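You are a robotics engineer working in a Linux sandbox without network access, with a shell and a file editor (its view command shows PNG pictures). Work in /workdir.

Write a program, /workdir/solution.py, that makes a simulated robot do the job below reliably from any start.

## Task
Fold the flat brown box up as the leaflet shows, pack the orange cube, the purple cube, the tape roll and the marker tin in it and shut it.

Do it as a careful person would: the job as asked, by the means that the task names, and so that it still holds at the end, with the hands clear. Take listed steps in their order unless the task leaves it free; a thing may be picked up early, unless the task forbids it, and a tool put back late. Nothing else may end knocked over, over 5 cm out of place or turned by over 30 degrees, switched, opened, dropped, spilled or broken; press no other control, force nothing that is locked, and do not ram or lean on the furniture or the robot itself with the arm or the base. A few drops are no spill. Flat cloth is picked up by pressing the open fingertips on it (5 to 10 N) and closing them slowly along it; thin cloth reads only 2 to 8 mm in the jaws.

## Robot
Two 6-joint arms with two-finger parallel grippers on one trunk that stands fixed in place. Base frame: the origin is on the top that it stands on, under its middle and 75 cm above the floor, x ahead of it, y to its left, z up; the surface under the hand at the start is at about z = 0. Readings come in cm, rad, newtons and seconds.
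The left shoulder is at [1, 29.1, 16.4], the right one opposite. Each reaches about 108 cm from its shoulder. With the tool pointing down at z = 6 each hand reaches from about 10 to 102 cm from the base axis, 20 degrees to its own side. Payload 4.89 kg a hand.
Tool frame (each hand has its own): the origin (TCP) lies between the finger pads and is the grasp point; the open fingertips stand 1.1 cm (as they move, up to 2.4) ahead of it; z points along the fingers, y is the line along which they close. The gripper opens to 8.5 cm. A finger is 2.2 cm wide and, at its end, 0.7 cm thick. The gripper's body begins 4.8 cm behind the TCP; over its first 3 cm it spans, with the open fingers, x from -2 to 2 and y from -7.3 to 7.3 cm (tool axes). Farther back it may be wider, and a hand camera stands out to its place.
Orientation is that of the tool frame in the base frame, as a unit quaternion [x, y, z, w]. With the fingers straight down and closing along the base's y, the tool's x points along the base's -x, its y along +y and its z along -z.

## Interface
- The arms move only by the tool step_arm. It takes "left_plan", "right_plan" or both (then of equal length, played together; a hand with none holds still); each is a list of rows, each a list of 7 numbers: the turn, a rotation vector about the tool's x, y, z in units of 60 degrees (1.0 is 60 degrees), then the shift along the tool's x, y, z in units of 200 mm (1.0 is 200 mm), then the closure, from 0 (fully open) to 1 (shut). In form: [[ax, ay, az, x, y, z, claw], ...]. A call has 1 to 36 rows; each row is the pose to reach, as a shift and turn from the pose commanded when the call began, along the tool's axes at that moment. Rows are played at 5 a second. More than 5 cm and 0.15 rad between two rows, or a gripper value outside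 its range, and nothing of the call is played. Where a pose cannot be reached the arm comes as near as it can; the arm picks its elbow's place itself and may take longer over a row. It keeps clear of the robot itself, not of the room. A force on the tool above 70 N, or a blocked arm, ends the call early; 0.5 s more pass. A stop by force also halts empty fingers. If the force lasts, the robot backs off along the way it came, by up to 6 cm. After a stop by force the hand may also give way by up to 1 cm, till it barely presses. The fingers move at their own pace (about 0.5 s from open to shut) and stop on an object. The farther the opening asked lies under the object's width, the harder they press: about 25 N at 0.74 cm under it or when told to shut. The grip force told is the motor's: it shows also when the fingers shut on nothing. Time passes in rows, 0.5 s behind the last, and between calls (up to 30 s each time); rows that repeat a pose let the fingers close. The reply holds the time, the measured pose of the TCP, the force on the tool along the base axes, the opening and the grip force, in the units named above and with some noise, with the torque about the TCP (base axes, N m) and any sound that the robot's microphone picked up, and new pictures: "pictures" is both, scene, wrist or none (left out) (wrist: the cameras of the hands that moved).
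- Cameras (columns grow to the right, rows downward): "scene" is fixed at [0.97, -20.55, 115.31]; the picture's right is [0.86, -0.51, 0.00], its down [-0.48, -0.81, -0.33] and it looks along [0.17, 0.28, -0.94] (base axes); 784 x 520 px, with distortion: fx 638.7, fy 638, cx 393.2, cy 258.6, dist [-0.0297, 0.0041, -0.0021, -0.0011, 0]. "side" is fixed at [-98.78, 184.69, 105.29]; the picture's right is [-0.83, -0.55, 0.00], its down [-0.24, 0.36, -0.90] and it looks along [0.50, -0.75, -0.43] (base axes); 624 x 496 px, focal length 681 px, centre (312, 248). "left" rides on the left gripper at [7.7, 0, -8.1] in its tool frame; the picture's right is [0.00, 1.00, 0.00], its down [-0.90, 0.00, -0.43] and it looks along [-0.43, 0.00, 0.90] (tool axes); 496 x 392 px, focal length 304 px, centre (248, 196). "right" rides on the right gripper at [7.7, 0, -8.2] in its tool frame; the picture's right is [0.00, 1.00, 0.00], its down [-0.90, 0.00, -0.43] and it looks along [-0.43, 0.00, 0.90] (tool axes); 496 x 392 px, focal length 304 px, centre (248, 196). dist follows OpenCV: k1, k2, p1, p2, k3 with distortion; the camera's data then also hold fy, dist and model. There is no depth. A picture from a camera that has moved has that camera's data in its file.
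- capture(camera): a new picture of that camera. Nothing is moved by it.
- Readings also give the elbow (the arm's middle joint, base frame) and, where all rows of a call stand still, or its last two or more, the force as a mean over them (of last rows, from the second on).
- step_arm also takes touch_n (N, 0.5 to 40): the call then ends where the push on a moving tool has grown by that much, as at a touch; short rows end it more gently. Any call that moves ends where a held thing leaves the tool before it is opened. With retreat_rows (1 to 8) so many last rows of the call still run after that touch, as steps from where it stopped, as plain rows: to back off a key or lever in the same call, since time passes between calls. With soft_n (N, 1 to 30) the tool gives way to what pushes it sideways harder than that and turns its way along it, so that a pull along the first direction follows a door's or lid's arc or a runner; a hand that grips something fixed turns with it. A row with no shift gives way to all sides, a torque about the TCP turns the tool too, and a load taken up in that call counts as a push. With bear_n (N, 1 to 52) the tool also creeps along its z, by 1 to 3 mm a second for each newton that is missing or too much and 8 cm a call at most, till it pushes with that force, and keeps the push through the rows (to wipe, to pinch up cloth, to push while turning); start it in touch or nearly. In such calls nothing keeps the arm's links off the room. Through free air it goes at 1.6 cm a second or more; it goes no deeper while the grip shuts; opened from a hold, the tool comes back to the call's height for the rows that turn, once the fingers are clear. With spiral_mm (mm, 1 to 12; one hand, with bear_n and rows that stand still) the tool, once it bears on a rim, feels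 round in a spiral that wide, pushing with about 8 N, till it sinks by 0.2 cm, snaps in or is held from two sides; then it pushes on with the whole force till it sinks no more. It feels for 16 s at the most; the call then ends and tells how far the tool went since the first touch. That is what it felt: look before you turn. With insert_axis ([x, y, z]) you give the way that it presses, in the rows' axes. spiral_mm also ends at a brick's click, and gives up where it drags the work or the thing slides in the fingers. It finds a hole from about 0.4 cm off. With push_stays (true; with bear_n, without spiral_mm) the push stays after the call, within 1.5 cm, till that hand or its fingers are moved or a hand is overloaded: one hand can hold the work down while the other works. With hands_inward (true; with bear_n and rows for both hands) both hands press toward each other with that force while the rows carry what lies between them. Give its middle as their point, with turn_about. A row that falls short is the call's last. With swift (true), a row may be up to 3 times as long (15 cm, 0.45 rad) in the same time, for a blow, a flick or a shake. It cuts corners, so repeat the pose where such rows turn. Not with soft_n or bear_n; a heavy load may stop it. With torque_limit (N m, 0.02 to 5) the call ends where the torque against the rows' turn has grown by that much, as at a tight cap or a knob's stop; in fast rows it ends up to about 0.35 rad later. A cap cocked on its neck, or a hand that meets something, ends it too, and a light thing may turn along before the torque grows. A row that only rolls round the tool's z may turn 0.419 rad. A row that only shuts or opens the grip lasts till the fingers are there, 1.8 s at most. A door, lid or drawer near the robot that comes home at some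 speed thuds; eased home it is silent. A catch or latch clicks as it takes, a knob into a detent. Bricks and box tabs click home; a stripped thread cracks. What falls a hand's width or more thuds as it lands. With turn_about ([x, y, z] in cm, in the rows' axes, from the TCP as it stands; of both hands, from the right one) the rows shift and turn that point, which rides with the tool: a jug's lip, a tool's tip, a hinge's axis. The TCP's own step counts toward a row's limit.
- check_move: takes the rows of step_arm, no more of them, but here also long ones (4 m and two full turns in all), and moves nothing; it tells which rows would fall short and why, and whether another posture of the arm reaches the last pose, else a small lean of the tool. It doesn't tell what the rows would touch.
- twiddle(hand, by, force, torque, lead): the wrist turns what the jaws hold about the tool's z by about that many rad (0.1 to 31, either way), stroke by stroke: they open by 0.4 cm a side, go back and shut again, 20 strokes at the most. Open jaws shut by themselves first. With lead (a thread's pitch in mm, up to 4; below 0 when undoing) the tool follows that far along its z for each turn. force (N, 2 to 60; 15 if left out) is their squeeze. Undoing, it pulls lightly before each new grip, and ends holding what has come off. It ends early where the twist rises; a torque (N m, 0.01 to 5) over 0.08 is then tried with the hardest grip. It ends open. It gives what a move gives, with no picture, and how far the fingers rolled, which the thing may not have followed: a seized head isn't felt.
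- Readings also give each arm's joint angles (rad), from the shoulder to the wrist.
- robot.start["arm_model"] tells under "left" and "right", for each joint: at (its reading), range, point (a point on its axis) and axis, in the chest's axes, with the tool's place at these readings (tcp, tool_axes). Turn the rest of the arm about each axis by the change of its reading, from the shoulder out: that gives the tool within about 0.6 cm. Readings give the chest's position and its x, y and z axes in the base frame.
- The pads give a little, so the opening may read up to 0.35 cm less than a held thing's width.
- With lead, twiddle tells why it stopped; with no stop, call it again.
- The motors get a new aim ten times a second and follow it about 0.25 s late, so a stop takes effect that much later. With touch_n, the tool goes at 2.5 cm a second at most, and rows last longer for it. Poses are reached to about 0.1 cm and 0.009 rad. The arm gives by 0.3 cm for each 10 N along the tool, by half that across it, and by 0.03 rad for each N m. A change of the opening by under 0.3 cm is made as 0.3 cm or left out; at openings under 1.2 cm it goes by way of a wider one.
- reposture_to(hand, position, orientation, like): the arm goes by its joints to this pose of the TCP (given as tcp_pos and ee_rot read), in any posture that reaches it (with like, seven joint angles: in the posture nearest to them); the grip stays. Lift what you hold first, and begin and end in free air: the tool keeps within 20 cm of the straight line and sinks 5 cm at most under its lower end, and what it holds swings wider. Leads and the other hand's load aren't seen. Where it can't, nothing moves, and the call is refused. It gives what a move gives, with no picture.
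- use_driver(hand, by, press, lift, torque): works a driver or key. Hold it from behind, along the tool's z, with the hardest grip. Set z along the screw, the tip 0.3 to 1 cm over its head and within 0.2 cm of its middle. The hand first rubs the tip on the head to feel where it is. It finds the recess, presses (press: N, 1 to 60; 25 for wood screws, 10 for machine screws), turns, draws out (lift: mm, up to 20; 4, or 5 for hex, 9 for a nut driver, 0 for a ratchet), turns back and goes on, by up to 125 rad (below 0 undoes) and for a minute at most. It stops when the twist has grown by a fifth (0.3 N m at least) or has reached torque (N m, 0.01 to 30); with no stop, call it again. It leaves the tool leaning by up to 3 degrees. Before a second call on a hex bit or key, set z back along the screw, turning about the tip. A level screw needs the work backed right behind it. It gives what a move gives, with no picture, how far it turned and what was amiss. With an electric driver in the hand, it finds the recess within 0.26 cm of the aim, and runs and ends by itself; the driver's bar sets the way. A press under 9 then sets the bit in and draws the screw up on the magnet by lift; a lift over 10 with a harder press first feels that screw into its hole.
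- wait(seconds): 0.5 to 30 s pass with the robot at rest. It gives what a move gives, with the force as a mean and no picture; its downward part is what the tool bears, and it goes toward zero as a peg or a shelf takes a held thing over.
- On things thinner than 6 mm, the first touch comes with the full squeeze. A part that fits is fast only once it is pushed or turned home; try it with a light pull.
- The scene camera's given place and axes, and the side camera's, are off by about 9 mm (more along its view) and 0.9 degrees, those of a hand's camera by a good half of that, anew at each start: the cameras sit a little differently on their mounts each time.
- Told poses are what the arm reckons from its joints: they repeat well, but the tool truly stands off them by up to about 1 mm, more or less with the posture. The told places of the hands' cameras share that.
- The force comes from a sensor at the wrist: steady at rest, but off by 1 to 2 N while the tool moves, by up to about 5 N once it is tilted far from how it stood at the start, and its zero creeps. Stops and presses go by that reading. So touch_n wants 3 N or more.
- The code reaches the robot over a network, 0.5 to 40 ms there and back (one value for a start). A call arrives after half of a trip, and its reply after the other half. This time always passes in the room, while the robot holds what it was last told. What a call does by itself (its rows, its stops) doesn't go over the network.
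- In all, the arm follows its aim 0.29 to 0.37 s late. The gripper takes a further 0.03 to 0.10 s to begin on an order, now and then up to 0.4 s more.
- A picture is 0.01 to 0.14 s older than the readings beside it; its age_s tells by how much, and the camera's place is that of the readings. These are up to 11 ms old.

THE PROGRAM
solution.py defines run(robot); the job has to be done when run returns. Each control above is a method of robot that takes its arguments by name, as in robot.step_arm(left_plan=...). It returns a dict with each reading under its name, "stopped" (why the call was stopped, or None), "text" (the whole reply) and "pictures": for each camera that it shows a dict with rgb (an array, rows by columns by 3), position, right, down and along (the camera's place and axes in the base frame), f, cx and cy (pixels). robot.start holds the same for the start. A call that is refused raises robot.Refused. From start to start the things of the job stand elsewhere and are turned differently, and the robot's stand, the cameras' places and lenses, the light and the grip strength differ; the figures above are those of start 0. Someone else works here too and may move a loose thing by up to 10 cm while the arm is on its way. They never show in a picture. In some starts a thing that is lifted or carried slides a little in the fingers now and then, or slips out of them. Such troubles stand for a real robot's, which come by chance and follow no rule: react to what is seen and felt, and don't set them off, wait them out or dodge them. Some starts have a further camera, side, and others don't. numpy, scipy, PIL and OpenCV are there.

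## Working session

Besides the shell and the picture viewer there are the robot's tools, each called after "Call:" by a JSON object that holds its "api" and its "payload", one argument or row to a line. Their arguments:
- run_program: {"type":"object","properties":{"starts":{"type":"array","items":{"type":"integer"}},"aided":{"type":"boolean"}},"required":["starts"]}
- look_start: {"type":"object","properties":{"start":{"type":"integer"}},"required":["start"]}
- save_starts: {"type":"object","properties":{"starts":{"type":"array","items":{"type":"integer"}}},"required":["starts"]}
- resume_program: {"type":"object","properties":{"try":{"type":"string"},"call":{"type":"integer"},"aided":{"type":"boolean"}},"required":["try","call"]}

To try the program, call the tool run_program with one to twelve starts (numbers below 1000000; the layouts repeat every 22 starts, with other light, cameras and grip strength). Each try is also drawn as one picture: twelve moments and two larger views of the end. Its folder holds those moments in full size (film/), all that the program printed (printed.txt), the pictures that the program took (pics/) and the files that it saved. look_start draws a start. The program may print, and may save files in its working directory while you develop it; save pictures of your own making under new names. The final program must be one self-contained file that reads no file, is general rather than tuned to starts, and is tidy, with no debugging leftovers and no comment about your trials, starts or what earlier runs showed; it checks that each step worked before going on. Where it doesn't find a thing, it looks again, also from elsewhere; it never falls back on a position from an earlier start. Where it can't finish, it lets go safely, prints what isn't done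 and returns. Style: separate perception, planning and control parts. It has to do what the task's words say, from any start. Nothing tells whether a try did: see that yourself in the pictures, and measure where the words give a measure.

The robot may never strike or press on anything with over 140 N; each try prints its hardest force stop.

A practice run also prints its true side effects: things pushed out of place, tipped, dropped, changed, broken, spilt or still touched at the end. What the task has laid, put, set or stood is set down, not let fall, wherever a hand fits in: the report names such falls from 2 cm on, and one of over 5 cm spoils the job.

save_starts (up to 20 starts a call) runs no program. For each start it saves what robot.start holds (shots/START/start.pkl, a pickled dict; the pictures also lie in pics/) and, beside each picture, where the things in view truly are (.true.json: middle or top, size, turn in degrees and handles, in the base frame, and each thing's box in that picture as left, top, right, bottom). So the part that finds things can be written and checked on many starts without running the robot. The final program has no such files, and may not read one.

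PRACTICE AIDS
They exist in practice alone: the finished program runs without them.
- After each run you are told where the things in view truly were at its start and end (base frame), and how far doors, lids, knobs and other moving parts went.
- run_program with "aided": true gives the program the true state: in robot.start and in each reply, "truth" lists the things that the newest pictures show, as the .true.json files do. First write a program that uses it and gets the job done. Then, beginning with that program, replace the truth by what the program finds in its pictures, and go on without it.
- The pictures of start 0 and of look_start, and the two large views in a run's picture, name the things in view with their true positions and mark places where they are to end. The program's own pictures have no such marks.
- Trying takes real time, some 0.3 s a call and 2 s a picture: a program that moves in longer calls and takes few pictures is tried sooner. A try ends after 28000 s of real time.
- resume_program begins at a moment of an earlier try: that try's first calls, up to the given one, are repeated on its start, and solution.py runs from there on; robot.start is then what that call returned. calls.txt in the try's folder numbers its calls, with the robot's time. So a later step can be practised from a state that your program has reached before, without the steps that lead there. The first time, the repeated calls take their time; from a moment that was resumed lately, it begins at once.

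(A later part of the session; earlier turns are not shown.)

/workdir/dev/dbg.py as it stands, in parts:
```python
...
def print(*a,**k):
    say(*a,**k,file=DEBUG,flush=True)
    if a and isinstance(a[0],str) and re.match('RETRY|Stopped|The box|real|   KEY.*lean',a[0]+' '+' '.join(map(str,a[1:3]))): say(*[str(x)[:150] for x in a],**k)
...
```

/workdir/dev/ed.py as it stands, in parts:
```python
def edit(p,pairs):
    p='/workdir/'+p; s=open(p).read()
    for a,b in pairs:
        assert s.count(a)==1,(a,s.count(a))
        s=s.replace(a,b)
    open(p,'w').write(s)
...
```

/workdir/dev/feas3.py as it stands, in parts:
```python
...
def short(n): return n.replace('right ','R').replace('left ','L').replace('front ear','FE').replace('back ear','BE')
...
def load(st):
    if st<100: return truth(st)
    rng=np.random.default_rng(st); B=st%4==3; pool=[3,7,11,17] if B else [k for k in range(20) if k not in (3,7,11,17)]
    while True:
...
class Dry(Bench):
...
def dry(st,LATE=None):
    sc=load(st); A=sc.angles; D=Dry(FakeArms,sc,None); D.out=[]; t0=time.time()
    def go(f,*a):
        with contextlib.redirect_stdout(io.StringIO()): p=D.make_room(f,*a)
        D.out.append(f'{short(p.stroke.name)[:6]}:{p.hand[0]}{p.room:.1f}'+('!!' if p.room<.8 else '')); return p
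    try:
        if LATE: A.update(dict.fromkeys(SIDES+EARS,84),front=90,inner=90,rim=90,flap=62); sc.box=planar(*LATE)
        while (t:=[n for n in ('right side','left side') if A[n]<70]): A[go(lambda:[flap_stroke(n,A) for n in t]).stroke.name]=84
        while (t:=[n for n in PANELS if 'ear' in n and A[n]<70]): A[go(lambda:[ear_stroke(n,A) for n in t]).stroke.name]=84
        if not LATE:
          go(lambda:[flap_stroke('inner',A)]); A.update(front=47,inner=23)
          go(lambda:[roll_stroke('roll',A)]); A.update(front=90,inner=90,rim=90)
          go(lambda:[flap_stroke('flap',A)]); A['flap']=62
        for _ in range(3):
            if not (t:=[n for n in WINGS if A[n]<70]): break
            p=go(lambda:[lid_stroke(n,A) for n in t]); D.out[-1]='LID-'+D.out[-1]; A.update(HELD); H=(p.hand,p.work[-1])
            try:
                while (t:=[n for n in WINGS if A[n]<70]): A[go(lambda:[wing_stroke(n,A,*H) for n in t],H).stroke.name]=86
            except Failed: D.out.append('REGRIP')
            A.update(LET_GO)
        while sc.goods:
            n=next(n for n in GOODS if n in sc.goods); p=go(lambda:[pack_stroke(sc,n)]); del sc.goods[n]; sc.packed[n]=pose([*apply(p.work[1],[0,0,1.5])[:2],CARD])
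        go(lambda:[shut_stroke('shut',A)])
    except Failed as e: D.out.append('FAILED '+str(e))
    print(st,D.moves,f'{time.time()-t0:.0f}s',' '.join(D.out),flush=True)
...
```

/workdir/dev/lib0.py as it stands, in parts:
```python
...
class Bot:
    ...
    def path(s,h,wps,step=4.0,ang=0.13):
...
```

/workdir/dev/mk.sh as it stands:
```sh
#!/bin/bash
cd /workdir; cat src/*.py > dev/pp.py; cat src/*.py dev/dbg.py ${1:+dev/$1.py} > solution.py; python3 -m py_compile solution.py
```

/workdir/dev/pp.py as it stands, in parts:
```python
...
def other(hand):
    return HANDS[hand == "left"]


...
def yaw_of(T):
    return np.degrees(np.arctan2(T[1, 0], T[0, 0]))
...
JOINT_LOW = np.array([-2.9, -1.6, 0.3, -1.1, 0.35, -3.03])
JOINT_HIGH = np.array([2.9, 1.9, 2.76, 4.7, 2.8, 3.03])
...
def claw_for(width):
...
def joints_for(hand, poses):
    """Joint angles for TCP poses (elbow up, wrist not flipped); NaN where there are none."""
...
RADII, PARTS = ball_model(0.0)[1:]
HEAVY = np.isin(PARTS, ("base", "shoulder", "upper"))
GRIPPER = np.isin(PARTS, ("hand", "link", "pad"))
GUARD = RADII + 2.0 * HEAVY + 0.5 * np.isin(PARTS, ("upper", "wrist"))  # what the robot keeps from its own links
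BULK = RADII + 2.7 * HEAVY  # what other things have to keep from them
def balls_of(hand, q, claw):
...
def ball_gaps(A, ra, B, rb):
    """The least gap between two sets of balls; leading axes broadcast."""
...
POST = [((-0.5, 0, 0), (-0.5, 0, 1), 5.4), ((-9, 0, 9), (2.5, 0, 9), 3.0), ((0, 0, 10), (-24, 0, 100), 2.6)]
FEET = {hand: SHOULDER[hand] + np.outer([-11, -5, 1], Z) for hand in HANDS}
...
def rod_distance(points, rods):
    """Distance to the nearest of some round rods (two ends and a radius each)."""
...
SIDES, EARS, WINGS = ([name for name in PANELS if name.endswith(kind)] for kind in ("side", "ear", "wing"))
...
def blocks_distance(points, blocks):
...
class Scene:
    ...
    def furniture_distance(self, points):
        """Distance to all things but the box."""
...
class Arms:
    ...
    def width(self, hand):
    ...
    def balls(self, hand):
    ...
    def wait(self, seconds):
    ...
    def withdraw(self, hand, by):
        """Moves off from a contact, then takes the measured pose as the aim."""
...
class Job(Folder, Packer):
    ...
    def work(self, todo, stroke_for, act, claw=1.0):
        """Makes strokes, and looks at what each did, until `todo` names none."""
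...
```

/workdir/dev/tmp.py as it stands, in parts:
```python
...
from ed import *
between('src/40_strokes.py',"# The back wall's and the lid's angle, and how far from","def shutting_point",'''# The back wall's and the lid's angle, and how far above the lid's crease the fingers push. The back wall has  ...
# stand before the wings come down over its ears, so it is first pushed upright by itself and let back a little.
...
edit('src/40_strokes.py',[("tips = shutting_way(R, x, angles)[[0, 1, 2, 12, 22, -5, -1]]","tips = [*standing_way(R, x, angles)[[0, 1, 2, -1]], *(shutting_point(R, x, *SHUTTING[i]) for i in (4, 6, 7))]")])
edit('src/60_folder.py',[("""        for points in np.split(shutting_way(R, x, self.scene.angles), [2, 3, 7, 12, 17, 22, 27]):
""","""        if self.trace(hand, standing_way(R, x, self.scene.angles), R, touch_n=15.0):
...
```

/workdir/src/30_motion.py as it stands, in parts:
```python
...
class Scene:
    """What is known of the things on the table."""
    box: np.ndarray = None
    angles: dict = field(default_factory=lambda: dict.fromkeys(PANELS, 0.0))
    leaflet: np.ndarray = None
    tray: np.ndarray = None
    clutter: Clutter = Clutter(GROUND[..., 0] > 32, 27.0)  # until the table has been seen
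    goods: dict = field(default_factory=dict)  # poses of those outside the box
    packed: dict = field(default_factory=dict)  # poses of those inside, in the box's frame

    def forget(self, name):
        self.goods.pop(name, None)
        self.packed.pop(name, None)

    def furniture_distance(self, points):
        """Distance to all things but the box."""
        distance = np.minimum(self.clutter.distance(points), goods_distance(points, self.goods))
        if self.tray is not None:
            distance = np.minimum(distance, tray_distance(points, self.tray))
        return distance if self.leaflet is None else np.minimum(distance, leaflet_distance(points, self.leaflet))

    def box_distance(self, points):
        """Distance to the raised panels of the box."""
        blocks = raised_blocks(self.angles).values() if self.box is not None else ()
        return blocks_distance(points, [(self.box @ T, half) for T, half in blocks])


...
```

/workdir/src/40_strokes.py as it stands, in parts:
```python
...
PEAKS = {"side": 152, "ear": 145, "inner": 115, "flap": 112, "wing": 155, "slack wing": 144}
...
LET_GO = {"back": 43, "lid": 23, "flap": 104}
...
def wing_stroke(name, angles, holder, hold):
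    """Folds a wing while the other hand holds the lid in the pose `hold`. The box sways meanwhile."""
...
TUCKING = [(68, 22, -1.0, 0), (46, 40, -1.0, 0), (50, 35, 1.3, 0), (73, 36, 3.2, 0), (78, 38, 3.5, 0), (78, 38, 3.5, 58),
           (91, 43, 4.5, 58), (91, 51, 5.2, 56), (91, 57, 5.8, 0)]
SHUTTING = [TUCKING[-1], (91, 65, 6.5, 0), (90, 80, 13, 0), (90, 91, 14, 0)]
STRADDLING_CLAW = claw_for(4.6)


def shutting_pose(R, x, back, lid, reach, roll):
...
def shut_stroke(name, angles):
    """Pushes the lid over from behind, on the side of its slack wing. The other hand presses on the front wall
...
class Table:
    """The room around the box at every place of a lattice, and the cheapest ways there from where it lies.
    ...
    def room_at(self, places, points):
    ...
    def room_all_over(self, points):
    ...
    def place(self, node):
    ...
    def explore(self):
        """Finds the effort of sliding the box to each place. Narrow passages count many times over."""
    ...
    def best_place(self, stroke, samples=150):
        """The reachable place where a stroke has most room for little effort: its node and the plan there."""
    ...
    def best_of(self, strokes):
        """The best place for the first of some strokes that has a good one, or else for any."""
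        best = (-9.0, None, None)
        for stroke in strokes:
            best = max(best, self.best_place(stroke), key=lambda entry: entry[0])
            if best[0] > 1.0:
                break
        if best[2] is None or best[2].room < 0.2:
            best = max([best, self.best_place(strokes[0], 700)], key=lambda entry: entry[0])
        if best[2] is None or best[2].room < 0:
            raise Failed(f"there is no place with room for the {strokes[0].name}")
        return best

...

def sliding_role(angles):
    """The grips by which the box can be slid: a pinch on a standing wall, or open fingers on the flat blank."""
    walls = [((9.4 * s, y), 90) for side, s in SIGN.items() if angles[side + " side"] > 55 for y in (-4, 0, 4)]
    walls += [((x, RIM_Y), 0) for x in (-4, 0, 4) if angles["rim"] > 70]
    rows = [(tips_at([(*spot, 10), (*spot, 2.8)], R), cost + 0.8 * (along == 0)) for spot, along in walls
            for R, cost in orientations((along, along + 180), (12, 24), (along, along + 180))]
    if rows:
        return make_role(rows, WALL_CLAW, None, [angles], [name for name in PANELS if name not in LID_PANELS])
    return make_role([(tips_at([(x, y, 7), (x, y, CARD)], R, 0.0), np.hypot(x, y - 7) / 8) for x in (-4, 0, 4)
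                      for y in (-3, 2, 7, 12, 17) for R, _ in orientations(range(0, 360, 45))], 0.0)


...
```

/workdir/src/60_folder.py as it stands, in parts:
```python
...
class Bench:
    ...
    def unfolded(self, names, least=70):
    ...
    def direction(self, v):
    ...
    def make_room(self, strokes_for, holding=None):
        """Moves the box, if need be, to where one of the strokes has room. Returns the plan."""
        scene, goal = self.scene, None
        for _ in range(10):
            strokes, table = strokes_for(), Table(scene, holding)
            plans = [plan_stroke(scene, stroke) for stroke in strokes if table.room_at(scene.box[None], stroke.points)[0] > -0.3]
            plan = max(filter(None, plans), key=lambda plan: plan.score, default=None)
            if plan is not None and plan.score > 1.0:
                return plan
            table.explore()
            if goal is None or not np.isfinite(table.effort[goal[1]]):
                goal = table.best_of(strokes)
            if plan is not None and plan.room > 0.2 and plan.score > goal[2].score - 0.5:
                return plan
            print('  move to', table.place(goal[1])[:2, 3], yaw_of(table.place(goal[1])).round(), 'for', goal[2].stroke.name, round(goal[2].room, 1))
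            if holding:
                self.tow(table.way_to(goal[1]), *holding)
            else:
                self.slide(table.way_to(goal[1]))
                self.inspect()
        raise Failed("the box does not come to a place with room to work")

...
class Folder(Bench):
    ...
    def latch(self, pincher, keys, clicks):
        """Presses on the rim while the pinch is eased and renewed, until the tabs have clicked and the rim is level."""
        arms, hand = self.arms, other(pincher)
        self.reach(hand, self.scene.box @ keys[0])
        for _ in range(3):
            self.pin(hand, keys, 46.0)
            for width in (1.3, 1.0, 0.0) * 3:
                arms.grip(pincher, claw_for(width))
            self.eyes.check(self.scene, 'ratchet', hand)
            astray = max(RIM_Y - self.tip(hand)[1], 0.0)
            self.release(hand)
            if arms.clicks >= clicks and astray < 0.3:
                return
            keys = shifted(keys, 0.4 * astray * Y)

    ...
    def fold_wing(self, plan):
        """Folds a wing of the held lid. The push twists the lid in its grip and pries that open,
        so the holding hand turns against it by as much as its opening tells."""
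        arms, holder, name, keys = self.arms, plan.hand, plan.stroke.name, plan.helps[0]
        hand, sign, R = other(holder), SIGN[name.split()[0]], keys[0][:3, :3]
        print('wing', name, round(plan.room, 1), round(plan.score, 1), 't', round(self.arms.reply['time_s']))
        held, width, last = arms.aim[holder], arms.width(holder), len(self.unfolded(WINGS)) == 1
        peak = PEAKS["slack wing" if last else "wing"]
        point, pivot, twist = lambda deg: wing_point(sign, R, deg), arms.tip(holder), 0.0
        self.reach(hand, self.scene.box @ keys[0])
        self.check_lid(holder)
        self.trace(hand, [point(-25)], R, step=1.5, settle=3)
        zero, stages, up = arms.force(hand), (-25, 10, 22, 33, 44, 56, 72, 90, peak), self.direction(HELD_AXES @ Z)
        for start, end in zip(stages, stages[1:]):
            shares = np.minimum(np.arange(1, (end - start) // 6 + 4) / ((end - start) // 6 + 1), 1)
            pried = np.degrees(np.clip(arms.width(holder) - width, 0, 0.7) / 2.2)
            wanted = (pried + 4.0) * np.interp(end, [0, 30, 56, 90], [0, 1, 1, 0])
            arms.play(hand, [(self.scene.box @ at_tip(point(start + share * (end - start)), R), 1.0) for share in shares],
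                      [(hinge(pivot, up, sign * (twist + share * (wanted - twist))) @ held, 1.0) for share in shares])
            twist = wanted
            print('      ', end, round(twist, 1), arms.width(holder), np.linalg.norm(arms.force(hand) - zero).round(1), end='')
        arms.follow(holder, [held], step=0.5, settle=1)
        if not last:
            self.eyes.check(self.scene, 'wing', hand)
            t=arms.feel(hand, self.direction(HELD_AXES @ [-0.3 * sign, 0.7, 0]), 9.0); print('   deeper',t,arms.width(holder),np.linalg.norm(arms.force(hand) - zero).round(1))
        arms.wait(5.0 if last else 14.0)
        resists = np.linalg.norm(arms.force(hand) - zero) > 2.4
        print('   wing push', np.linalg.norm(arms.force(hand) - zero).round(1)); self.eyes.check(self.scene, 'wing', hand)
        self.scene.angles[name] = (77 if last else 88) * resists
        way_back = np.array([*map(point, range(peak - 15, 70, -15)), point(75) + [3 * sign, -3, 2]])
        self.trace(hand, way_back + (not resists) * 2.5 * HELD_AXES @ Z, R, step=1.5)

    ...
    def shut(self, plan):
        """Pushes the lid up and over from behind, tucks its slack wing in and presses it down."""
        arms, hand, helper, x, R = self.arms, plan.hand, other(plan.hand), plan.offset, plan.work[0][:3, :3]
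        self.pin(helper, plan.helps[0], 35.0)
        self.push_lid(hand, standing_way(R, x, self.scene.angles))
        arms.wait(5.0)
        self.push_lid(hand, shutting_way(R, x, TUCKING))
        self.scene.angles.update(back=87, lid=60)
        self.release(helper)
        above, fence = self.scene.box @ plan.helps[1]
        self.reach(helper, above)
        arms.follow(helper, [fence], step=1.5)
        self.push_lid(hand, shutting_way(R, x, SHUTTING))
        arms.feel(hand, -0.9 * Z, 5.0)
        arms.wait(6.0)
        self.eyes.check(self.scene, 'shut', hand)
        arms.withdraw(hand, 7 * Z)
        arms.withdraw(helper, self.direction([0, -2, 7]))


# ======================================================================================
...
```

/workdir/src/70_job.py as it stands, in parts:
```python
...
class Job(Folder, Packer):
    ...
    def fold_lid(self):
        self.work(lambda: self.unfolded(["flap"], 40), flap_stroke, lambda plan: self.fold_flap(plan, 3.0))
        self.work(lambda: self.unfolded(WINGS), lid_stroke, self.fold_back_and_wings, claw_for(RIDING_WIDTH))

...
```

```bash
cd /workdir; pkill -f feas3; bash dev/mk.sh; cat > dev/feas4.py <<'E'
import sys; sys.path.insert(0,'/workdir/dev')
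from feas3 import *
def start_place(sc):
    best=None
    t=Table(sc)
    rooms=t.room_all_over(t.points)
    i=np.unravel_index(np.argmax(np.minimum(rooms,3)-0.02*np.abs(t.XS-18)[:,None,None]-0.02*np.abs(t.YS-np.clip(sc.box[1,3],-10,18))[None,:,None]-0.003*np.abs(t.YAWS-40)),rooms.shape)
    return t.place(i)
def one(st):
    sc=load(st); A=sc.angles
    A.update(dict.fromkeys(SIDES+EARS,84),front=90,inner=90,rim=90,**LET_GO); A.update(dict.fromkeys(WINGS,88)); sc.goods={}
    sc.box=start_place(sc); t=Table(sc); t.explore(); out=[]
    for w in WINGS:
        A.update(dict.fromkeys(WINGS,88)); A[w]=77; t0=time.time()
        s=shut_stroke('shut',A); sco,node,p=t.best_place(s)
        out.append(f"{short(w)}: "+('none' if p is None else f"{p.hand[0]} room {p.room:.1f} score {p.score:.1f} tot {sco:.1f} at {t.XS[node[0]]:.0f},{t.YS[node[1]]:.0f},{t.YAWS[node[2]]:.0f}")+f" {time.time()-t0:.0f}s")
    print(st,f'from {sc.box[0,3]:.0f},{sc.box[1,3]:.0f},{yaw_of(sc.box):.0f}',' | '.join(out),flush=True)
if __name__=='__main__':
    for st in map(int,sys.argv[1:]): one(st)
E
export OMP_NUM_THREADS=1; (python3 dev/feas4.py 0 1 2 3 4 5 6 7 8 9 > /tmp/f4a.txt &  python3 dev/feas4.py 10 11 12 13 14 15 16 17 18 19 > /tmp/f4b.txt; wait); cat /tmp/f4a.txt /tmp/f4b.txt
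```

```text
0 from 18,18,85 Rwing: l room 1.5 score 0.9 tot 0.6 at 27,5,10 3s | Lwing: l room 0.7 score 0.1 tot -0.1 at 24,11,55 2s
1 from 18,18,85 Rwing: l room 1.5 score 0.9 tot 0.6 at 23,7,10 2s | Lwing: l room 0.4 score -0.2 tot -0.3 at 18,9,40 2s
2 from 18,18,85 Rwing: l room 1.5 score 0.9 tot 0.6 at 25,6,10 3s | Lwing: l room 0.8 score 0.2 tot 0.1 at 26,12,60 2s
3 from 17,-10,-10 Rwing: l room 1.5 score 0.9 tot 0.8 at 17,-5,-10 1s | Lwing: l room 0.8 score 0.2 tot -0.5 at 23,12,55 2s
4 from 18,18,85 Rwing: r room -0.2 score -0.8 tot -1.5 at 13,17,-100 3s | Lwing: l room 0.5 score -0.1 tot -1.1 at 22,21,85 1s
5 from 18,17,80 Rwing: l room 1.5 score 0.9 tot 0.6 at 28,4,5 2s | Lwing: l room 1.0 score 0.7 tot 0.6 at 27,16,75 2s
6 from 18,18,85 Rwing: l room 1.5 score 0.9 tot 0.5 at 32,12,5 2s | Lwing: l room 0.9 score 0.6 tot 0.4 at 31,18,80 2s
7 from 16,-15,100 Rwing: l room 1.5 score 0.9 tot 0.1 at 17,-8,0 2s | Lwing: l room 0.5 score 0.2 tot -0.6 at 26,16,75 2s
8 from 18,18,85 Rwing: l room 1.5 score 0.9 tot 0.6 at 25,8,10 2s | Lwing: l room 0.4 score -0.2 tot -0.3 at 21,10,45 3s
9 from 17,18,85 Rwing: l room 1.5 score 0.9 tot 0.3 at 17,5,0 2s | Lwing: l room 0.4 score 0.1 tot -0.8 at 17,20,80 2s
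10 from 18,18,85 Rwing: l room 1.5 score 0.9 tot 0.6 at 19,5,0 2s | Lwing: l room 0.4 score -0.2 tot -0.3 at 18,9,40 1s
11 from 20,-10,10 Rwing: l room 1.5 score 1.2 tot 1.1 at 20,-11,-5 1s | Lwing: l room 1.5 score 0.9 tot 0.7 at 17,-16,-50 2s
12 from 18,18,85 Rwing: l room 0.9 score 0.3 tot -0.2 at 29,12,-5 2s | Lwing: l room 0.9 score 0.6 tot 0.5 at 27,15,70 2s
13 from 18,18,85 Rwing: l room 1.5 score 0.9 tot 0.6 at 21,6,5 2s | Lwing: l room 0.8 score 0.2 tot -0.4 at 22,12,55 2s
14 from 18,16,80 Rwing: l room 1.5 score 0.9 tot 0.6 at 23,5,10 2s | Lwing: l room 0.4 score -0.2 tot -0.3 at 18,9,40 3s
15 from 16,16,75 Rwing: r room -2.8 score -3.1 tot -5.5 at 8,15,-45 3s | Lwing: l room 0.5 score 0.2 tot -0.7 at 14,18,70 2s
16 from 18,18,85 Rwing: l room 1.5 score 0.9 tot 0.6 at 21,4,5 2s | Lwing: l room 0.4 score -0.2 tot -0.3 at 21,10,45 2s
17 from 20,-10,10 Rwing: l room 1.5 score 1.2 tot 1.1 at 19,-10,0 2s | Lwing: l room 1.5 score 0.9 tot 0.5 at 14,-18,-55 2s
18 from 18,18,85 Rwing: l room 1.5 score 0.9 tot 0.4 at 27,9,-5 2s | Lwing: l room 1.0 score 0.7 tot 0.6 at 28,16,75 2s
19 from 18,18,85 Rwing: l room 1.5 score 0.9 tot 0.6 at 24,8,10 2s | Lwing: l room 0.5 score -0.1 tot -0.3 at 20,10,45 2s
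```

```bash
cd /workdir; cat > dev/feas5.py <<'E'
import sys; sys.path.insert(0,'/workdir/dev')
from feas4 import *
def parts(sc,hand,poses,claw,tall):
    q=joints_for(hand,poses); balls=balls_of(hand,q,claw)
    far, fore = GRIPPER | (PARTS == "wrist"), PARTS == "fore"
    d=dict(joint=np.minimum(q - JOINT_LOW, JOINT_HIGH - q).min(-1) / 0.015,
      self=ball_gaps(balls[..., far, :], RADII[far], balls[..., HEAVY, :], GUARD[HEAVY] + 0.8),
      fore=ball_gaps(balls[..., GRIPPER, :], RADII[GRIPPER], balls[..., fore, :], RADII[fore] + 0.5),
      foot=ball_gaps(balls[..., 6:, :], GUARD[6:], FEET[other(hand)], GUARD[:3]),
      post=(rod_distance(balls[..., 6:, :], POST) - RADII[6:]).min(-1) - 0.5,
      furn=(sc.furniture_distance(balls[..., 3:, :]) - RADII[3:]).min(-1),
      tall=(blocks_distance(balls[..., ~GRIPPER, :], tall) - BULK[~GRIPPER]).min(-1))
    return {k:(round(float(v.min()),1),int(v.argmin())) for k,v in d.items() if v.min()<2.5},balls
for st in map(int,sys.argv[1:]):
    sc=load(st); A=sc.angles
    A.update(dict.fromkeys(SIDES+EARS,84),front=90,inner=90,rim=90,**LET_GO); A.update(dict.fromkeys(WINGS,88)); sc.goods={}
    sc.box=start_place(sc); t=Table(sc); t.explore()
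    print(st,'leaflet',sc.leaflet[:2,3],yaw_of(sc.leaflet).round(),'tray',sc.tray[:2,3])
    for w in WINGS:
        A.update(dict.fromkeys(WINGS,88)); A[w]=77
        s=shut_stroke('shut',A); sco,node,p=t.best_place(s,400); box=t.place(node); tall=[(box@T,h) for T,h in s.tall]
        print(' ',w,p.hand,round(p.room,1),box[:2,3],yaw_of(box).round(),'role rooms',s.variants[0].work.rooms,'table',t.room_at(box[None],s.points))
        d,b=parts(sc,p.hand,box@p.work,STRADDLING_CLAW,tall); print('    work',d,p.work[0][:3,2])
        for h,role in zip(p.helps,s.variants[0].helps):
            d,bb=parts(sc,other(p.hand),box@h,1.0,tall); i=[k for k in range(len(role.poses)) if np.allclose(role.poses[k],h)][0]
            print('    help',d,'role',role.rooms[i].round(1),h[1][:3,3],h[1][:3,2],'apart',np.array([ball_gaps(bb,GUARD,b[k],GUARD).min() for k in role.beside]))
E
OMP_NUM_THREADS=1 python3 dev/feas5.py 4 15 1 8 9
```

```text
4 leaflet [35.46 22.89] 3.0 tray [ 21.95 -17.4 ]
  right wing right -0.1 [13. 16.] -100.0 role rooms [96.3 96.3 96.3] table [2.77]
    work {'post': (-0.0, 8), 'furn': (-0.1, 1)} [-0.25 -0.25 -0.93]
    help {} role 3.1 [  1.8  -10.51   7.46] [ 0.    0.41 -0.91] apart [30.46 30.46 22.71 19.31 16.08 13.62 12.68 14.89]
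    help {} role 1.5 [  6.   -11.95   4.78] [ 0.    0.26 -0.97] apart [13.33  2.54]
  left wing left 0.1 [21. 19.] 80.0 role rooms [96.3 96.3 96.3] table [0.85]
    work {'post': (0.1, 2), 'tall': (0.4, 2)} [ 0.25 -0.25 -0.93]
    help {} role 2.5 [ -6.   -10.04   7.61] [ 0.    0.21 -0.98] apart [19.41 19.58 13.35 11.98 12.15  9.61  8.86 10.79]
    help {'furn': (2.1, 1)} role 1.5 [ -6.   -11.95   4.78] [ 0.    0.26 -0.97] apart [13.04  2.54]
15 leaflet [31.84 21.53] -14.0 tray [ 23.25 -23.95]
  right wing left 1.3 [16.  0.] 0.0 role rooms [96.3 96.3 96.3] table [0.42]
    work {'furn': (1.3, 8), 'tall': (2.1, 8)} [-0.25 -0.25 -0.93]
    help {} role 2.9 [  6.68 -10.23   7.46] [-0.29  0.29 -0.91] apart [29.75 29.75 19.93 16.03 11.82  9.01  8.08 11.  ]
    help {'furn': (1.3, 1)} role 1.3 [  6.   -11.62   4.78] [ 0.    0.26 -0.97] apart [13.25  3.24]
  left wing left 0.5 [14. 18.] 70.0 role rooms [96.3 96.3 96.3] table [0.62]
    work {'post': (0.5, 6), 'tall': (0.8, 2)} [ 0.25 -0.25 -0.93]
    help {} role 2.5 [ -6.   -10.04   7.61] [ 0.    0.21 -0.98] apart [21.   18.84 12.01 10.62 11.49  9.61  8.86 10.31]
    help {} role 1.5 [ -6.   -11.95   4.78] [ 0.    0.26 -0.97] apart [12.16  2.54]
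1 leaflet [35.3  25.99] 6.0 tray [ 19.68 -20.23]
  right wing left 1.5 [23.  7.] 10.0 role rooms [96.3 96.3 96.3] table [3.43]
    work {'self': (1.6, 0), 'furn': (2.1, 2), 'tall': (2.1, 2)} [-0.25 -0.25 -0.93]
    help {} role 3.1 [  6.   -10.51   7.46] [ 0.    0.41 -0.91] apart [25.4  25.4  21.56 17.97 14.37 11.62 10.68 13.18]
    help {} role 1.5 [  6.   -11.95   4.78] [ 0.    0.26 -0.97] apart [13.33  2.54]
  left wing left 0.4 [18.  9.] 40.0 role rooms [96.3 96.3 96.3] table [2.17]
    work {'joint': (2.1, 1), 'self': (2.5, 1), 'post': (0.4, 7), 'tall': (0.4, 8)} [ 0.25 -0.25 -0.93]
    help {} role 3.1 [ -6.   -10.51   7.46] [ 0.    0.41 -0.91] apart [31.79 30.05 21.56 17.97 14.37 11.62 10.68 13.18]
    help {} role 1.5 [ -6.   -11.95   4.78] [ 0.    0.26 -0.97] apart [13.33  2.54]
8 leaflet [37.7  17.69] 6.0 tray [  7.5  -20.05]
  right wing left 1.5 [25.  8.] 10.0 role rooms [96.3 96.3 96.3] table [2.51]
    work {'furn': (1.6, 2), 'tall': (1.7, 0)} [-0.25 -0.25 -0.93]
    help {} role 3.1 [  6.   -10.51   7.46] [ 0.    0.41 -0.91] apart [25.57 25.57 21.56 17.97 14.37 11.62 10.68 13.18]
    help {} role 1.5 [  6.   -11.95   4.78] [ 0.    0.26 -0.97] apart [13.33  2.54]
  left wing left 0.5 [20. 10.] 45.0 role rooms [96.3 96.3 96.3] table [1.92]
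    work {'post': (0.7, 6), 'tall': (0.5, 8)} [ 0.25 -0.25 -0.93]
    help {} role 3.1 [ -6.   -10.51   7.46] [ 0.    0.41 -0.91] apart [31.28 29.5  21.56 17.97 14.37 11.62 10.68 13.18]
    help {} role 1.5 [ -6.   -11.95   4.78] [ 0.    0.26 -0.97] apart [13.33  2.54]
9 leaflet [31.32 12.58] -7.0 tray [  5.5  -21.35]
  right wing left 1.5 [17.  5.] 0.0 role rooms [96.3 96.3 96.3] table [1.5]
    work {'self': (1.9, 0), 'furn': (1.6, 8), 'tall': (1.7, 2)} [-0.25 -0.25 -0.93]
    help {} role 3.1 [  6.   -10.51   7.46] [ 0.    0.41 -0.91] apart [25.11 25.11 21.56 17.97 14.37 11.62 10.68 13.18]
    help {} role 1.5 [  6.   -11.95   4.78] [ 0.    0.26 -0.97] apart [13.33  2.54]
  left wing left 0.2 [12. 18.] 70.0 role rooms [96.3 96.3 96.3] table [1.16]
    work {'post': (0.2, 6), 'tall': (1.2, 2)} [ 0.25 -0.25 -0.93]
    help {} role 3.1 [ -6.   -10.51   7.46] [ 0.    0.41 -0.91] apart [23.81 21.   13.61 12.02 12.67 11.62 10.68 11.43]
    help {} role 1.5 [ -6.   -11.95   4.78] [ 0.    0.26 -0.97] apart [11.54  2.54]
```

```bash
cd /workdir; cat > /tmp/e.py <<'E'
import sys; sys.path.insert(0,'dev')
from ed import *
edit('src/40_strokes.py',[
("(91, 43, 4.5, 58), (91, 51, 5.2, 56), (91, 57, 5.8, 0)]","(90, 44, 4.5, 58), (90, 52, 5.2, 55), (90, 58, 5.8, 0)]"),
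("SHUTTING = [TUCKING[-1], (91, 65, 6.5, 0),","SHUTTING = [TUCKING[-1], (90, 66, 6.5, 0),"),
("STRADDLING_CLAW = claw_for(4.6)\n","STRADDLING_CLAW = claw_for(4.6)\nFIRM_WING, SLACK_WING = 88, 77  # the angles that they are left at\n"),
("def sliding_role(angles):",'''def choose_slack_wing(scene):
    """The wing on whose side the hands will have most room to shut the box."""
    def merit(name):
        angles = {**scene.angles, **LET_GO, **dict.fromkeys(WINGS, FIRM_WING), name: SLACK_WING}
        table = Table(replace(scene, angles=angles, goods={}))
        table.explore()
        return table.best_place(shut_stroke("shut", angles), 400)[0]

    return max(WINGS, key=merit)


def sliding_role(angles):'''),
("        if best[2] is None or best[2].room < 0.2:\n","        if best[2] is None or best[2].room < 0.5:\n"),
])
edit('src/30_motion.py',[("    packed: dict = field(default_factory=dict)  # poses of those inside, in the box's frame\n","    packed: dict = field(default_factory=dict)  # poses of those inside, in the box's frame\n    slack_wing: str = None\n")])
edit('src/60_folder.py',[
("held, width, last = arms.aim[holder], arms.width(holder), len(self.unfolded(WINGS)) == 1\n        peak = PEAKS[\"slack wing\" if last else \"wing\"]",
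 "held, width, firm = arms.aim[holder], arms.width(holder), name != self.scene.slack_wing\n        peak = PEAKS[\"wing\" if firm else \"slack wing\"]"),
("        if not last:\n","        if firm:\n"),
("arms.wait(5.0 if last else 14.0)","arms.wait(14.0 if firm else 5.0)"),
("(77 if last else 88) * resists","(FIRM_WING if firm else SLACK_WING) * resists"),
("        arms.withdraw(helper, self.direction([0, -2, 7]))\n","        arms.withdraw(helper, self.direction([0, -2, 7]))\n        arms.wait(10.0)\n"),
("            if plan is not None and plan.room > 0.2 and plan.score > goal[2].score - 0.5:","            if plan is not None and plan.room > min(0.2, goal[2].room - 0.3) and plan.score > goal[2].score - 0.5:"),
])
edit('src/70_job.py',[("        self.work(lambda: self.unfolded(WINGS), lid_stroke","        self.scene.slack_wing = choose_slack_wing(self.scene)\n        print('slack', self.scene.slack_wing)\n        self.work(lambda: self.unfolded(WINGS), lid_stroke")])
edit('dev/feas3.py',[("        for _ in range(3):\n            if not (t:=[n for n in WINGS","        sc.slack_wing=choose_slack_wing(sc); D.out.append('SLACK-'+short(sc.slack_wing))\n        for _ in range(3):\n            if not (t:=[n for n in WINGS"),
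("A[go(lambda:[wing_stroke(n,A,*H) for n in t],H).stroke.name]=86","n=go(lambda:[wing_stroke(n,A,*H) for n in t],H).stroke.name; A[n]=77 if n==sc.slack_wing else 88")])
E
python3 /tmp/e.py && bash dev/mk.sh; export OMP_NUM_THREADS=1; (python3 dev/feas3.py 4 9 > /tmp/fA.txt &  python3 dev/feas3.py 15 8 > /tmp/fB.txt; wait); cat /tmp/fA.txt /tmp/fB.txt
```

```text
4 9 76s Rside:r2.2 >(14,19,20) Lside:l1.7 RFE:r2.3 >(17,22,30) LFE:r2.3 >(11,14,-15) RBE:l2.8 >(11,17,65) LBE:l3.0 inner:r3.0 >(16,14,75) roll:l3.0 flap:l3.0 SLACK-Lwing >(6,15,75) LID-Rwing:l1.0 tow(23,20,100) Lwing:l2.0 tow(15,9,30) Rwing:l2.1 orange:r2.5 purple:l1.9 tape r:r2.3 marker:r2.0 >(13,18,70) shut:l0.4!!
9 12 58s Rside:r3.0 >(19,16,0) Lside:l1.7 >(12,17,20) RFE:r2.7 >(16,12,5) RBE:l3.0 >(8,17,85) LFE:r3.0 >(7,17,65) LBE:l3.0 inner:r1.9 >(13,17,85) roll:l2.9 >(17,14,70) flap:l3.0 SLACK-Rwing >(6,15,75) LID-Rwing:l1.0 tow(15,8,35) Rwing:l2.3 tow(18,20,90) Lwing:l1.2 orange:r2.6 purple:r2.4 >(16,9,55) tape r:l2.1 marker:r2.4 >(17,5,-0) shut:l1.5
15 9 159s Rside:r2.0 >(9,20,80) Lside:r1.6 LFE:r3.0 LBE:l2.8 >(6,16,55) RFE:r3.0 >part(6,17,74) >(6,18,100) RBE:l2.9 inner:r2.4 >(11,16,75) roll:r3.0 >(14,15,65) flap:l3.0 SLACK-Lwing >(6,15,75) LID-Rwing:l1.0 Lwing:l0.9 REGRIP >(13,9,30) LID-Rwing:l1.5 REGRIP LID-Rwing:l1.5 REGRIP orange:r2.5 purple:r2.4 >(9,18,-100) tape r:l2.2 marker:r2.2 FAILED there is no place with room for the shut
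8 6 82s Rside:r3.0 >(17,18,25) Lside:l2.7 RFE:r3.0 LFE:r2.0 >(23,10,15) RBE:l3.0 >(25,4,15) LBE:l3.0 inner:r3.0 roll:r3.0 >(23,5,70) flap:l3.0 SLACK-Rwing >(28,-11,15) LID-Rwing:l3.0 tow(29,-10,20) Lwing:l2.1 REGRIP LID-Rwing:l2.2 Rwing:l2.2 orange:r2.5 purple:l2.5 tape r:l1.2 marker:l2.4 shut:l1.3
```

Call:
{"api": "run_program", "payload": {
  "starts": [0,1,2,3,4,5,7,8,9,11,15,21],
  "aided": true
}}

```text
start 0: the program ran to its end; ended at 1157 s after 460 calls; force stops 0; side effects: none; picture: runs/106_start0/film.png
truly, at the start (base frame, cm): flat brown box middle [12.2, 22.0, 0.2], turned 17.0 degrees; orange cube middle [32.2, -18.1, 2.1], turned -85.0 degrees; flat brown box inside top [12.2, 22.1, 0.3], turned 17.0 degrees; purple cube middle [32.0, -27.5, 2.1], turned -97.0 degrees; tape roll middle [21.8, -17.8, 1.4], turned -92.0 degrees; marker tin middle [21.5, -27.2, 1.9], turned -92.0 degrees; test lamp switch middle [46.7, -41.1, 3.0], turned to 7.0 degrees (shut -7.0, open 7.0); violet test lamp middle [48.6, -38.6, 4.2], turned 142.0 degrees; tracker power switch middle [49.5, -55.0, 5.1], turned to -7.0 degrees (shut -7.0, open 7.0); flat box leaflet middle [50.2, 22.2, 13.3], turned -89.0 degrees; log key middle [49.5, -60.0, 4.8], slid to -0.0 (shut 0.0, open 0.5); calibration key middle [49.5, -65.0, 4.8], slid to -0.0 (shut 0.0, open 0.5); mailer box lid middle [79.0, 5.3, 7.5], turned to -0.0 degrees (shut 0.0, open 125.0); blue marker box middle [71.5, -47.0, 3.4], turned -102.0 degrees; goods tray middle [26.6, -22.6, 0.7], turned -92.0 degrees; large mailer box middle [82.2, 5.2, 4.1], turned -91.0 degrees
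truly, at the end (base frame, cm): flat brown box middle [23.9, 5.0, 0.2], turned 10.0 degrees; orange cube middle [21.0, 0.8, 2.0], turned 56.0 degrees; flat brown box inside top [23.9, 5.1, 0.3], turned 10.0 degrees; purple cube middle [28.4, 2.2, 2.0], turned 55.0 degrees; tape roll middle [27.0, 9.4, 1.3], turned -155.0 degrees; marker tin middle [19.5, 7.9, 1.8], turned -4.0 degrees; flat brown box lid flap middle [20.2, 25.6, 20.3], turned to 104.0 degrees (shut 90.0, open 0.0); flat brown box left lid wing middle [12.1, 19.9, 12.9], turned to 89.0 degrees (shut 90.0, open 0.0); flat brown box right lid wing middle [30.1, 23.2, 12.9], turned to 78.1 degrees (shut 90.0, open 0.0); flat brown box lid middle [20.6, 23.0, 11.6], turned to 19.7 degrees (shut 90.0, open 0.0); flat brown box wall top middle [25.6, -4.5, 5.2], turned to 90.0 degrees (shut 90.0, open 0.0); flat brown box inner wall middle [25.5, -4.1, 2.7], turned to 89.2 degrees (shut 90.0, open 0.0); flat brown box front wall middle [25.7, -4.8, 2.7], turned to 89.4 degrees (shut 90.0, open 0.0); flat brown box right side middle [33.2, 6.6, 2.7], turned to 89.7 degrees (shut 90.0, open 0.0); flat brown box left side middle [14.6, 3.3, 2.7], turned to 89.2 degrees (shut 90.0, open 0.0); flat brown box right front ear middle [32.0, -3.3, 2.7], turned to 89.6 degrees (shut 90.0, open 0.0)
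truly, parts that move: test lamp switch turns from -7 (shut) to 7 (open) degrees: 7 at the start, 7 to 7 on the way, 7 at the end; tracker power switch turns from -7 (shut) to 7 (open) degrees: -7 at the start, -7 to -7 on the way, -7 at the end; log key slides from 0 (shut) to 5 (open) mm: -0 at the start, -0 to -0 on the way, -0 at the end; calibration key slides from 0 (shut) to 5 (open) mm: -0 at the start, -0 to -0 on the way, -0 at the end; mailer box lid turns from 0 (shut) to 125 (open) degrees: -0 at the start, -0 to -0 on the way, -0 at the end; flat brown box right side turns from 90 (shut) to 0 (open) degrees: 0 at the start, 0 to 144.2 on the way, 89.7 at the end; flat brown box right front ear turns from 90 (shut) to 0 (open) degrees: -0 at the start, -22.3 to 145.8 on the way, 89.6 at the end; flat brown box right back ear turns from 90 (shut) to 0 (open) degrees: 0 at the start, -22.3 to 145.3 on the way, 85.9 at the end
RETRY the left arm has no free way to step aside
RETRY the left hand has no free way to its work
RETRY the left hand has no free way to its work
RETRY the left hand has no free way to its work
RETRY the left hand has no free way to its work
Stopped, because shut: the left hand has no free way to its work. Not done: shut the box
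real 1814.9705033302307

start 1: the program ran to its end; ended at 1091 s after 458 calls; force stops 0; side effects: none; picture: runs/106_start1/film.png
truly, at the start (base frame, cm): flat brown box middle [15.1, 22.5, 0.2], turned 17.0 degrees; orange cube middle [14.8, -15.2, 2.1], turned 10.0 degrees; flat brown box inside top [15.0, 22.6, 0.3], turned 17.0 degrees; purple cube middle [24.1, -14.8, 2.1], turned -2.0 degrees; tape roll middle [15.2, -25.7, 1.4], turned 3.0 degrees; marker tin middle [24.6, -25.2, 1.9], turned 3.0 degrees; flat box leaflet middle [44.9, 27.0, 13.3], turned -84.0 degrees; violet test lamp middle [48.6, -38.6, 4.2], turned 142.0 degrees; test lamp switch middle [46.7, -41.1, 3.0], turned to 7.0 degrees (shut -7.0, open 7.0); mailer box lid middle [79.0, 5.3, 7.5], turned to -0.0 degrees (shut 0.0, open 125.0); tracker power switch middle [49.5, -55.0, 5.1], turned to -7.0 degrees (shut -7.0, open 7.0); flat brown box right front ear middle [30.2, 14.1, 0.2], turned to -0.0 degrees (shut 90.0, open 0.0); log key middle [49.5, -60.0, 4.8], slid to -0.0 (shut 0.0, open 0.5); large mailer box middle [82.2, 5.2, 4.1], turned -91.0 degrees; blue marker box middle [71.5, -47.0, 3.4], turned -102.0 degrees; flat brown box right side middle [26.5, 26.0, 0.2], turned to 0.0 degrees (shut 90.0, open 0.0)
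truly, at the end (base frame, cm): flat brown box middle [24.0, 8.1, 0.2], turned 10.0 degrees; orange cube middle [21.0, 3.6, 2.0], turned 56.0 degrees; flat brown box inside top [24.0, 8.2, 0.3], turned 10.0 degrees; purple cube middle [28.5, 5.0, 2.0], turned 55.0 degrees; tape roll middle [27.3, 12.6, 1.3], turned -125.0 degrees; marker tin middle [19.6, 11.0, 1.8], turned -64.0 degrees; flat brown box lid flap middle [20.4, 28.2, 20.6], turned to 104.0 degrees (shut 90.0, open 0.0); flat brown box left lid wing middle [12.3, 22.7, 13.0], turned to 88.9 degrees (shut 90.0, open 0.0); flat brown box right lid wing middle [30.4, 26.0, 13.0], turned to 76.0 degrees (shut 90.0, open 0.0); flat brown box lid middle [20.8, 25.9, 11.8], turned to 20.6 degrees (shut 90.0, open 0.0); flat brown box wall top middle [25.8, -1.4, 5.2], turned to 85.9 degrees (shut 90.0, open 0.0); flat brown box inner wall middle [25.7, -1.0, 2.7], turned to 93.2 degrees (shut 90.0, open 0.0); flat brown box front wall middle [25.8, -1.7, 2.7], turned to 89.4 degrees (shut 90.0, open 0.0); flat brown box right side middle [33.3, 9.7, 2.7], turned to 89.9 degrees (shut 90.0, open 0.0); flat brown box left side middle [14.8, 6.4, 2.7], turned to 89.0 degrees (shut 90.0, open 0.0); flat brown box left front ear middle [19.4, -2.5, 2.7], turned to 89.6 degrees (shut 90.0, open 0.0)
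truly, parts that move: test lamp switch turns from -7 (shut) to 7 (open) degrees: 7 at the start, 7 to 7 on the way, 7 at the end; mailer box lid turns from 0 (shut) to 125 (open) degrees: -0 at the start, -0 to -0 on the way, -0 at the end; tracker power switch turns from -7 (shut) to 7 (open) degrees: -7 at the start, -7 to -7 on the way, -7 at the end; flat brown box right front ear turns from 90 (shut) to 0 (open) degrees: -0 at the start, -17.4 to 145.4 on the way, 89.6 at the end; log key slides from 0 (shut) to 5 (open) mm: -0 at the start, -0 to -0 on the way, -0 at the end; flat brown box right side turns from 90 (shut) to 0 (open) degrees: 0 at the start, 0 to 142.4 on the way, 89.9 at the end; flat brown box right back ear turns from 90 (shut) to 0 (open) degrees: 0 at the start, -17.4 to 142.2 on the way, 86.2 at the end; flat brown box right lid wing turns from 90 (shut) to 0 (open) degrees: 0 at the start, 0 to 130.4 on the way, 76 at the end
RETRY the tape roll is not between the fingers
RETRY the left hand has no free way to its work
RETRY the left hand has no free way to its work
RETRY the left hand has no free way to its work
RETRY the left hand has no free way to its work
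Stopped, because shut: the left hand has no free way to its work. Not done: shut the box
real 1699.4385533332825

start 2: the program ran to its end; ended at 1002 s after 425 calls; force stops 0; side effects: none; picture: runs/106_start2/film.png
truly, at the start (base frame, cm): flat brown box middle [14.1, 17.9, 0.2], turned -15.0 degrees; orange cube middle [26.4, -25.9, 2.1], turned -161.0 degrees; flat brown box inside top [14.2, 18.1, 0.3], turned -15.0 degrees; purple cube middle [17.2, -27.8, 2.1], turned -173.0 degrees; tape roll middle [24.3, -15.6, 1.4], turned -168.0 degrees; marker tin middle [15.1, -17.5, 1.9], turned -168.0 degrees; flat box leaflet middle [51.9, 18.4, 13.3], turned -81.0 degrees; test lamp switch middle [46.7, -41.1, 3.0], turned to 7.0 degrees (shut -7.0, open 7.0); violet test lamp middle [48.6, -38.6, 4.2], turned 142.0 degrees; tracker power switch middle [49.5, -55.0, 5.1], turned to -7.0 degrees (shut -7.0, open 7.0); mailer box lid middle [79.0, 5.3, 7.5], turned to -0.0 degrees (shut 0.0, open 125.0); log key middle [49.5, -60.0, 4.8], slid to -0.0 (shut 0.0, open 0.5); calibration key middle [49.5, -65.0, 4.8], slid to -0.0 (shut 0.0, open 0.5); large mailer box middle [82.2, 5.2, 4.1], turned -91.0 degrees; blue marker box middle [71.5, -47.0, 3.4], turned -102.0 degrees; record key middle [49.5, -70.0, 4.8], slid to -0.0 (shut 0.0, open 0.5)
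truly, at the end (base frame, cm): flat brown box middle [26.0, 9.2, 0.2], turned 15.0 degrees; orange cube middle [23.2, 4.4, 2.0], turned -119.0 degrees; flat brown box inside top [25.9, 9.3, 0.3], turned 15.0 degrees; purple cube middle [21.2, 11.5, 2.0], turned -120.0 degrees; tape roll middle [28.7, 13.7, 1.3], turned 14.0 degrees; marker tin middle [30.7, 6.4, 1.8], turned 0.0 degrees; flat brown box wall top middle [28.5, -0.1, 5.2], turned to 88.5 degrees (shut 90.0, open 0.0); flat brown box lid flap middle [20.7, 28.5, 20.8], turned to 104.0 degrees (shut 90.0, open 0.0); flat brown box inner wall middle [28.4, 0.3, 2.7], turned to 90.7 degrees (shut 90.0, open 0.0); flat brown box front wall middle [28.6, -0.4, 2.7], turned to 89.4 degrees (shut 90.0, open 0.0); flat brown box right side middle [35.1, 11.7, 2.7], turned to 89.1 degrees (shut 90.0, open 0.0); flat brown box left front ear middle [22.3, -1.8, 2.7], turned to 89.6 degrees (shut 90.0, open 0.0); flat brown box left lid wing middle [13.1, 22.4, 13.1], turned to 88.9 degrees (shut 90.0, open 0.0); flat brown box right lid wing middle [30.7, 27.3, 13.1], turned to 79.7 degrees (shut 90.0, open 0.0); flat box leaflet middle [51.9, 18.4, 13.3], turned -81.0 degrees; flat brown box left side middle [16.9, 6.7, 2.7], turned to 89.8 degrees (shut 90.0, open 0.0)
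truly, parts that move: test lamp switch turns from -7 (shut) to 7 (open) degrees: 7 at the start, 7 to 7 on the way, 7 at the end; tracker power switch turns from -7 (shut) to 7 (open) degrees: -7 at the start, -7 to -7 on the way, -7 at the end; mailer box lid turns from 0 (shut) to 125 (open) degrees: -0 at the start, -0 to -0 on the way, -0 at the end; log key slides from 0 (shut) to 5 (open) mm: -0 at the start, -0 to -0 on the way, -0 at the end; calibration key slides from 0 (shut) to 5 (open) mm: -0 at the start, -0 to -0 on the way, -0 at the end; record key slides from 0 (shut) to 5 (open) mm: -0 at the start, -0 to -0 on the way, -0 at the end; flat brown box right back ear turns from 90 (shut) to 0 (open) degrees: 0 at the start, -18 to 147.1 on the way, 85.5 at the end; flat brown box right side turns from 90 (shut) to 0 (open) degrees: 0 at the start, 0 to 142.7 on the way, 89.1 at the end
RETRY the left hand has no free way to its work
RETRY the left hand has no free way to its work
RETRY the left hand has no free way to its work
RETRY the left hand has no free way to its work
Stopped, because shut: the left hand has no free way to its work. Not done: shut the box
real 1692.8493123054504

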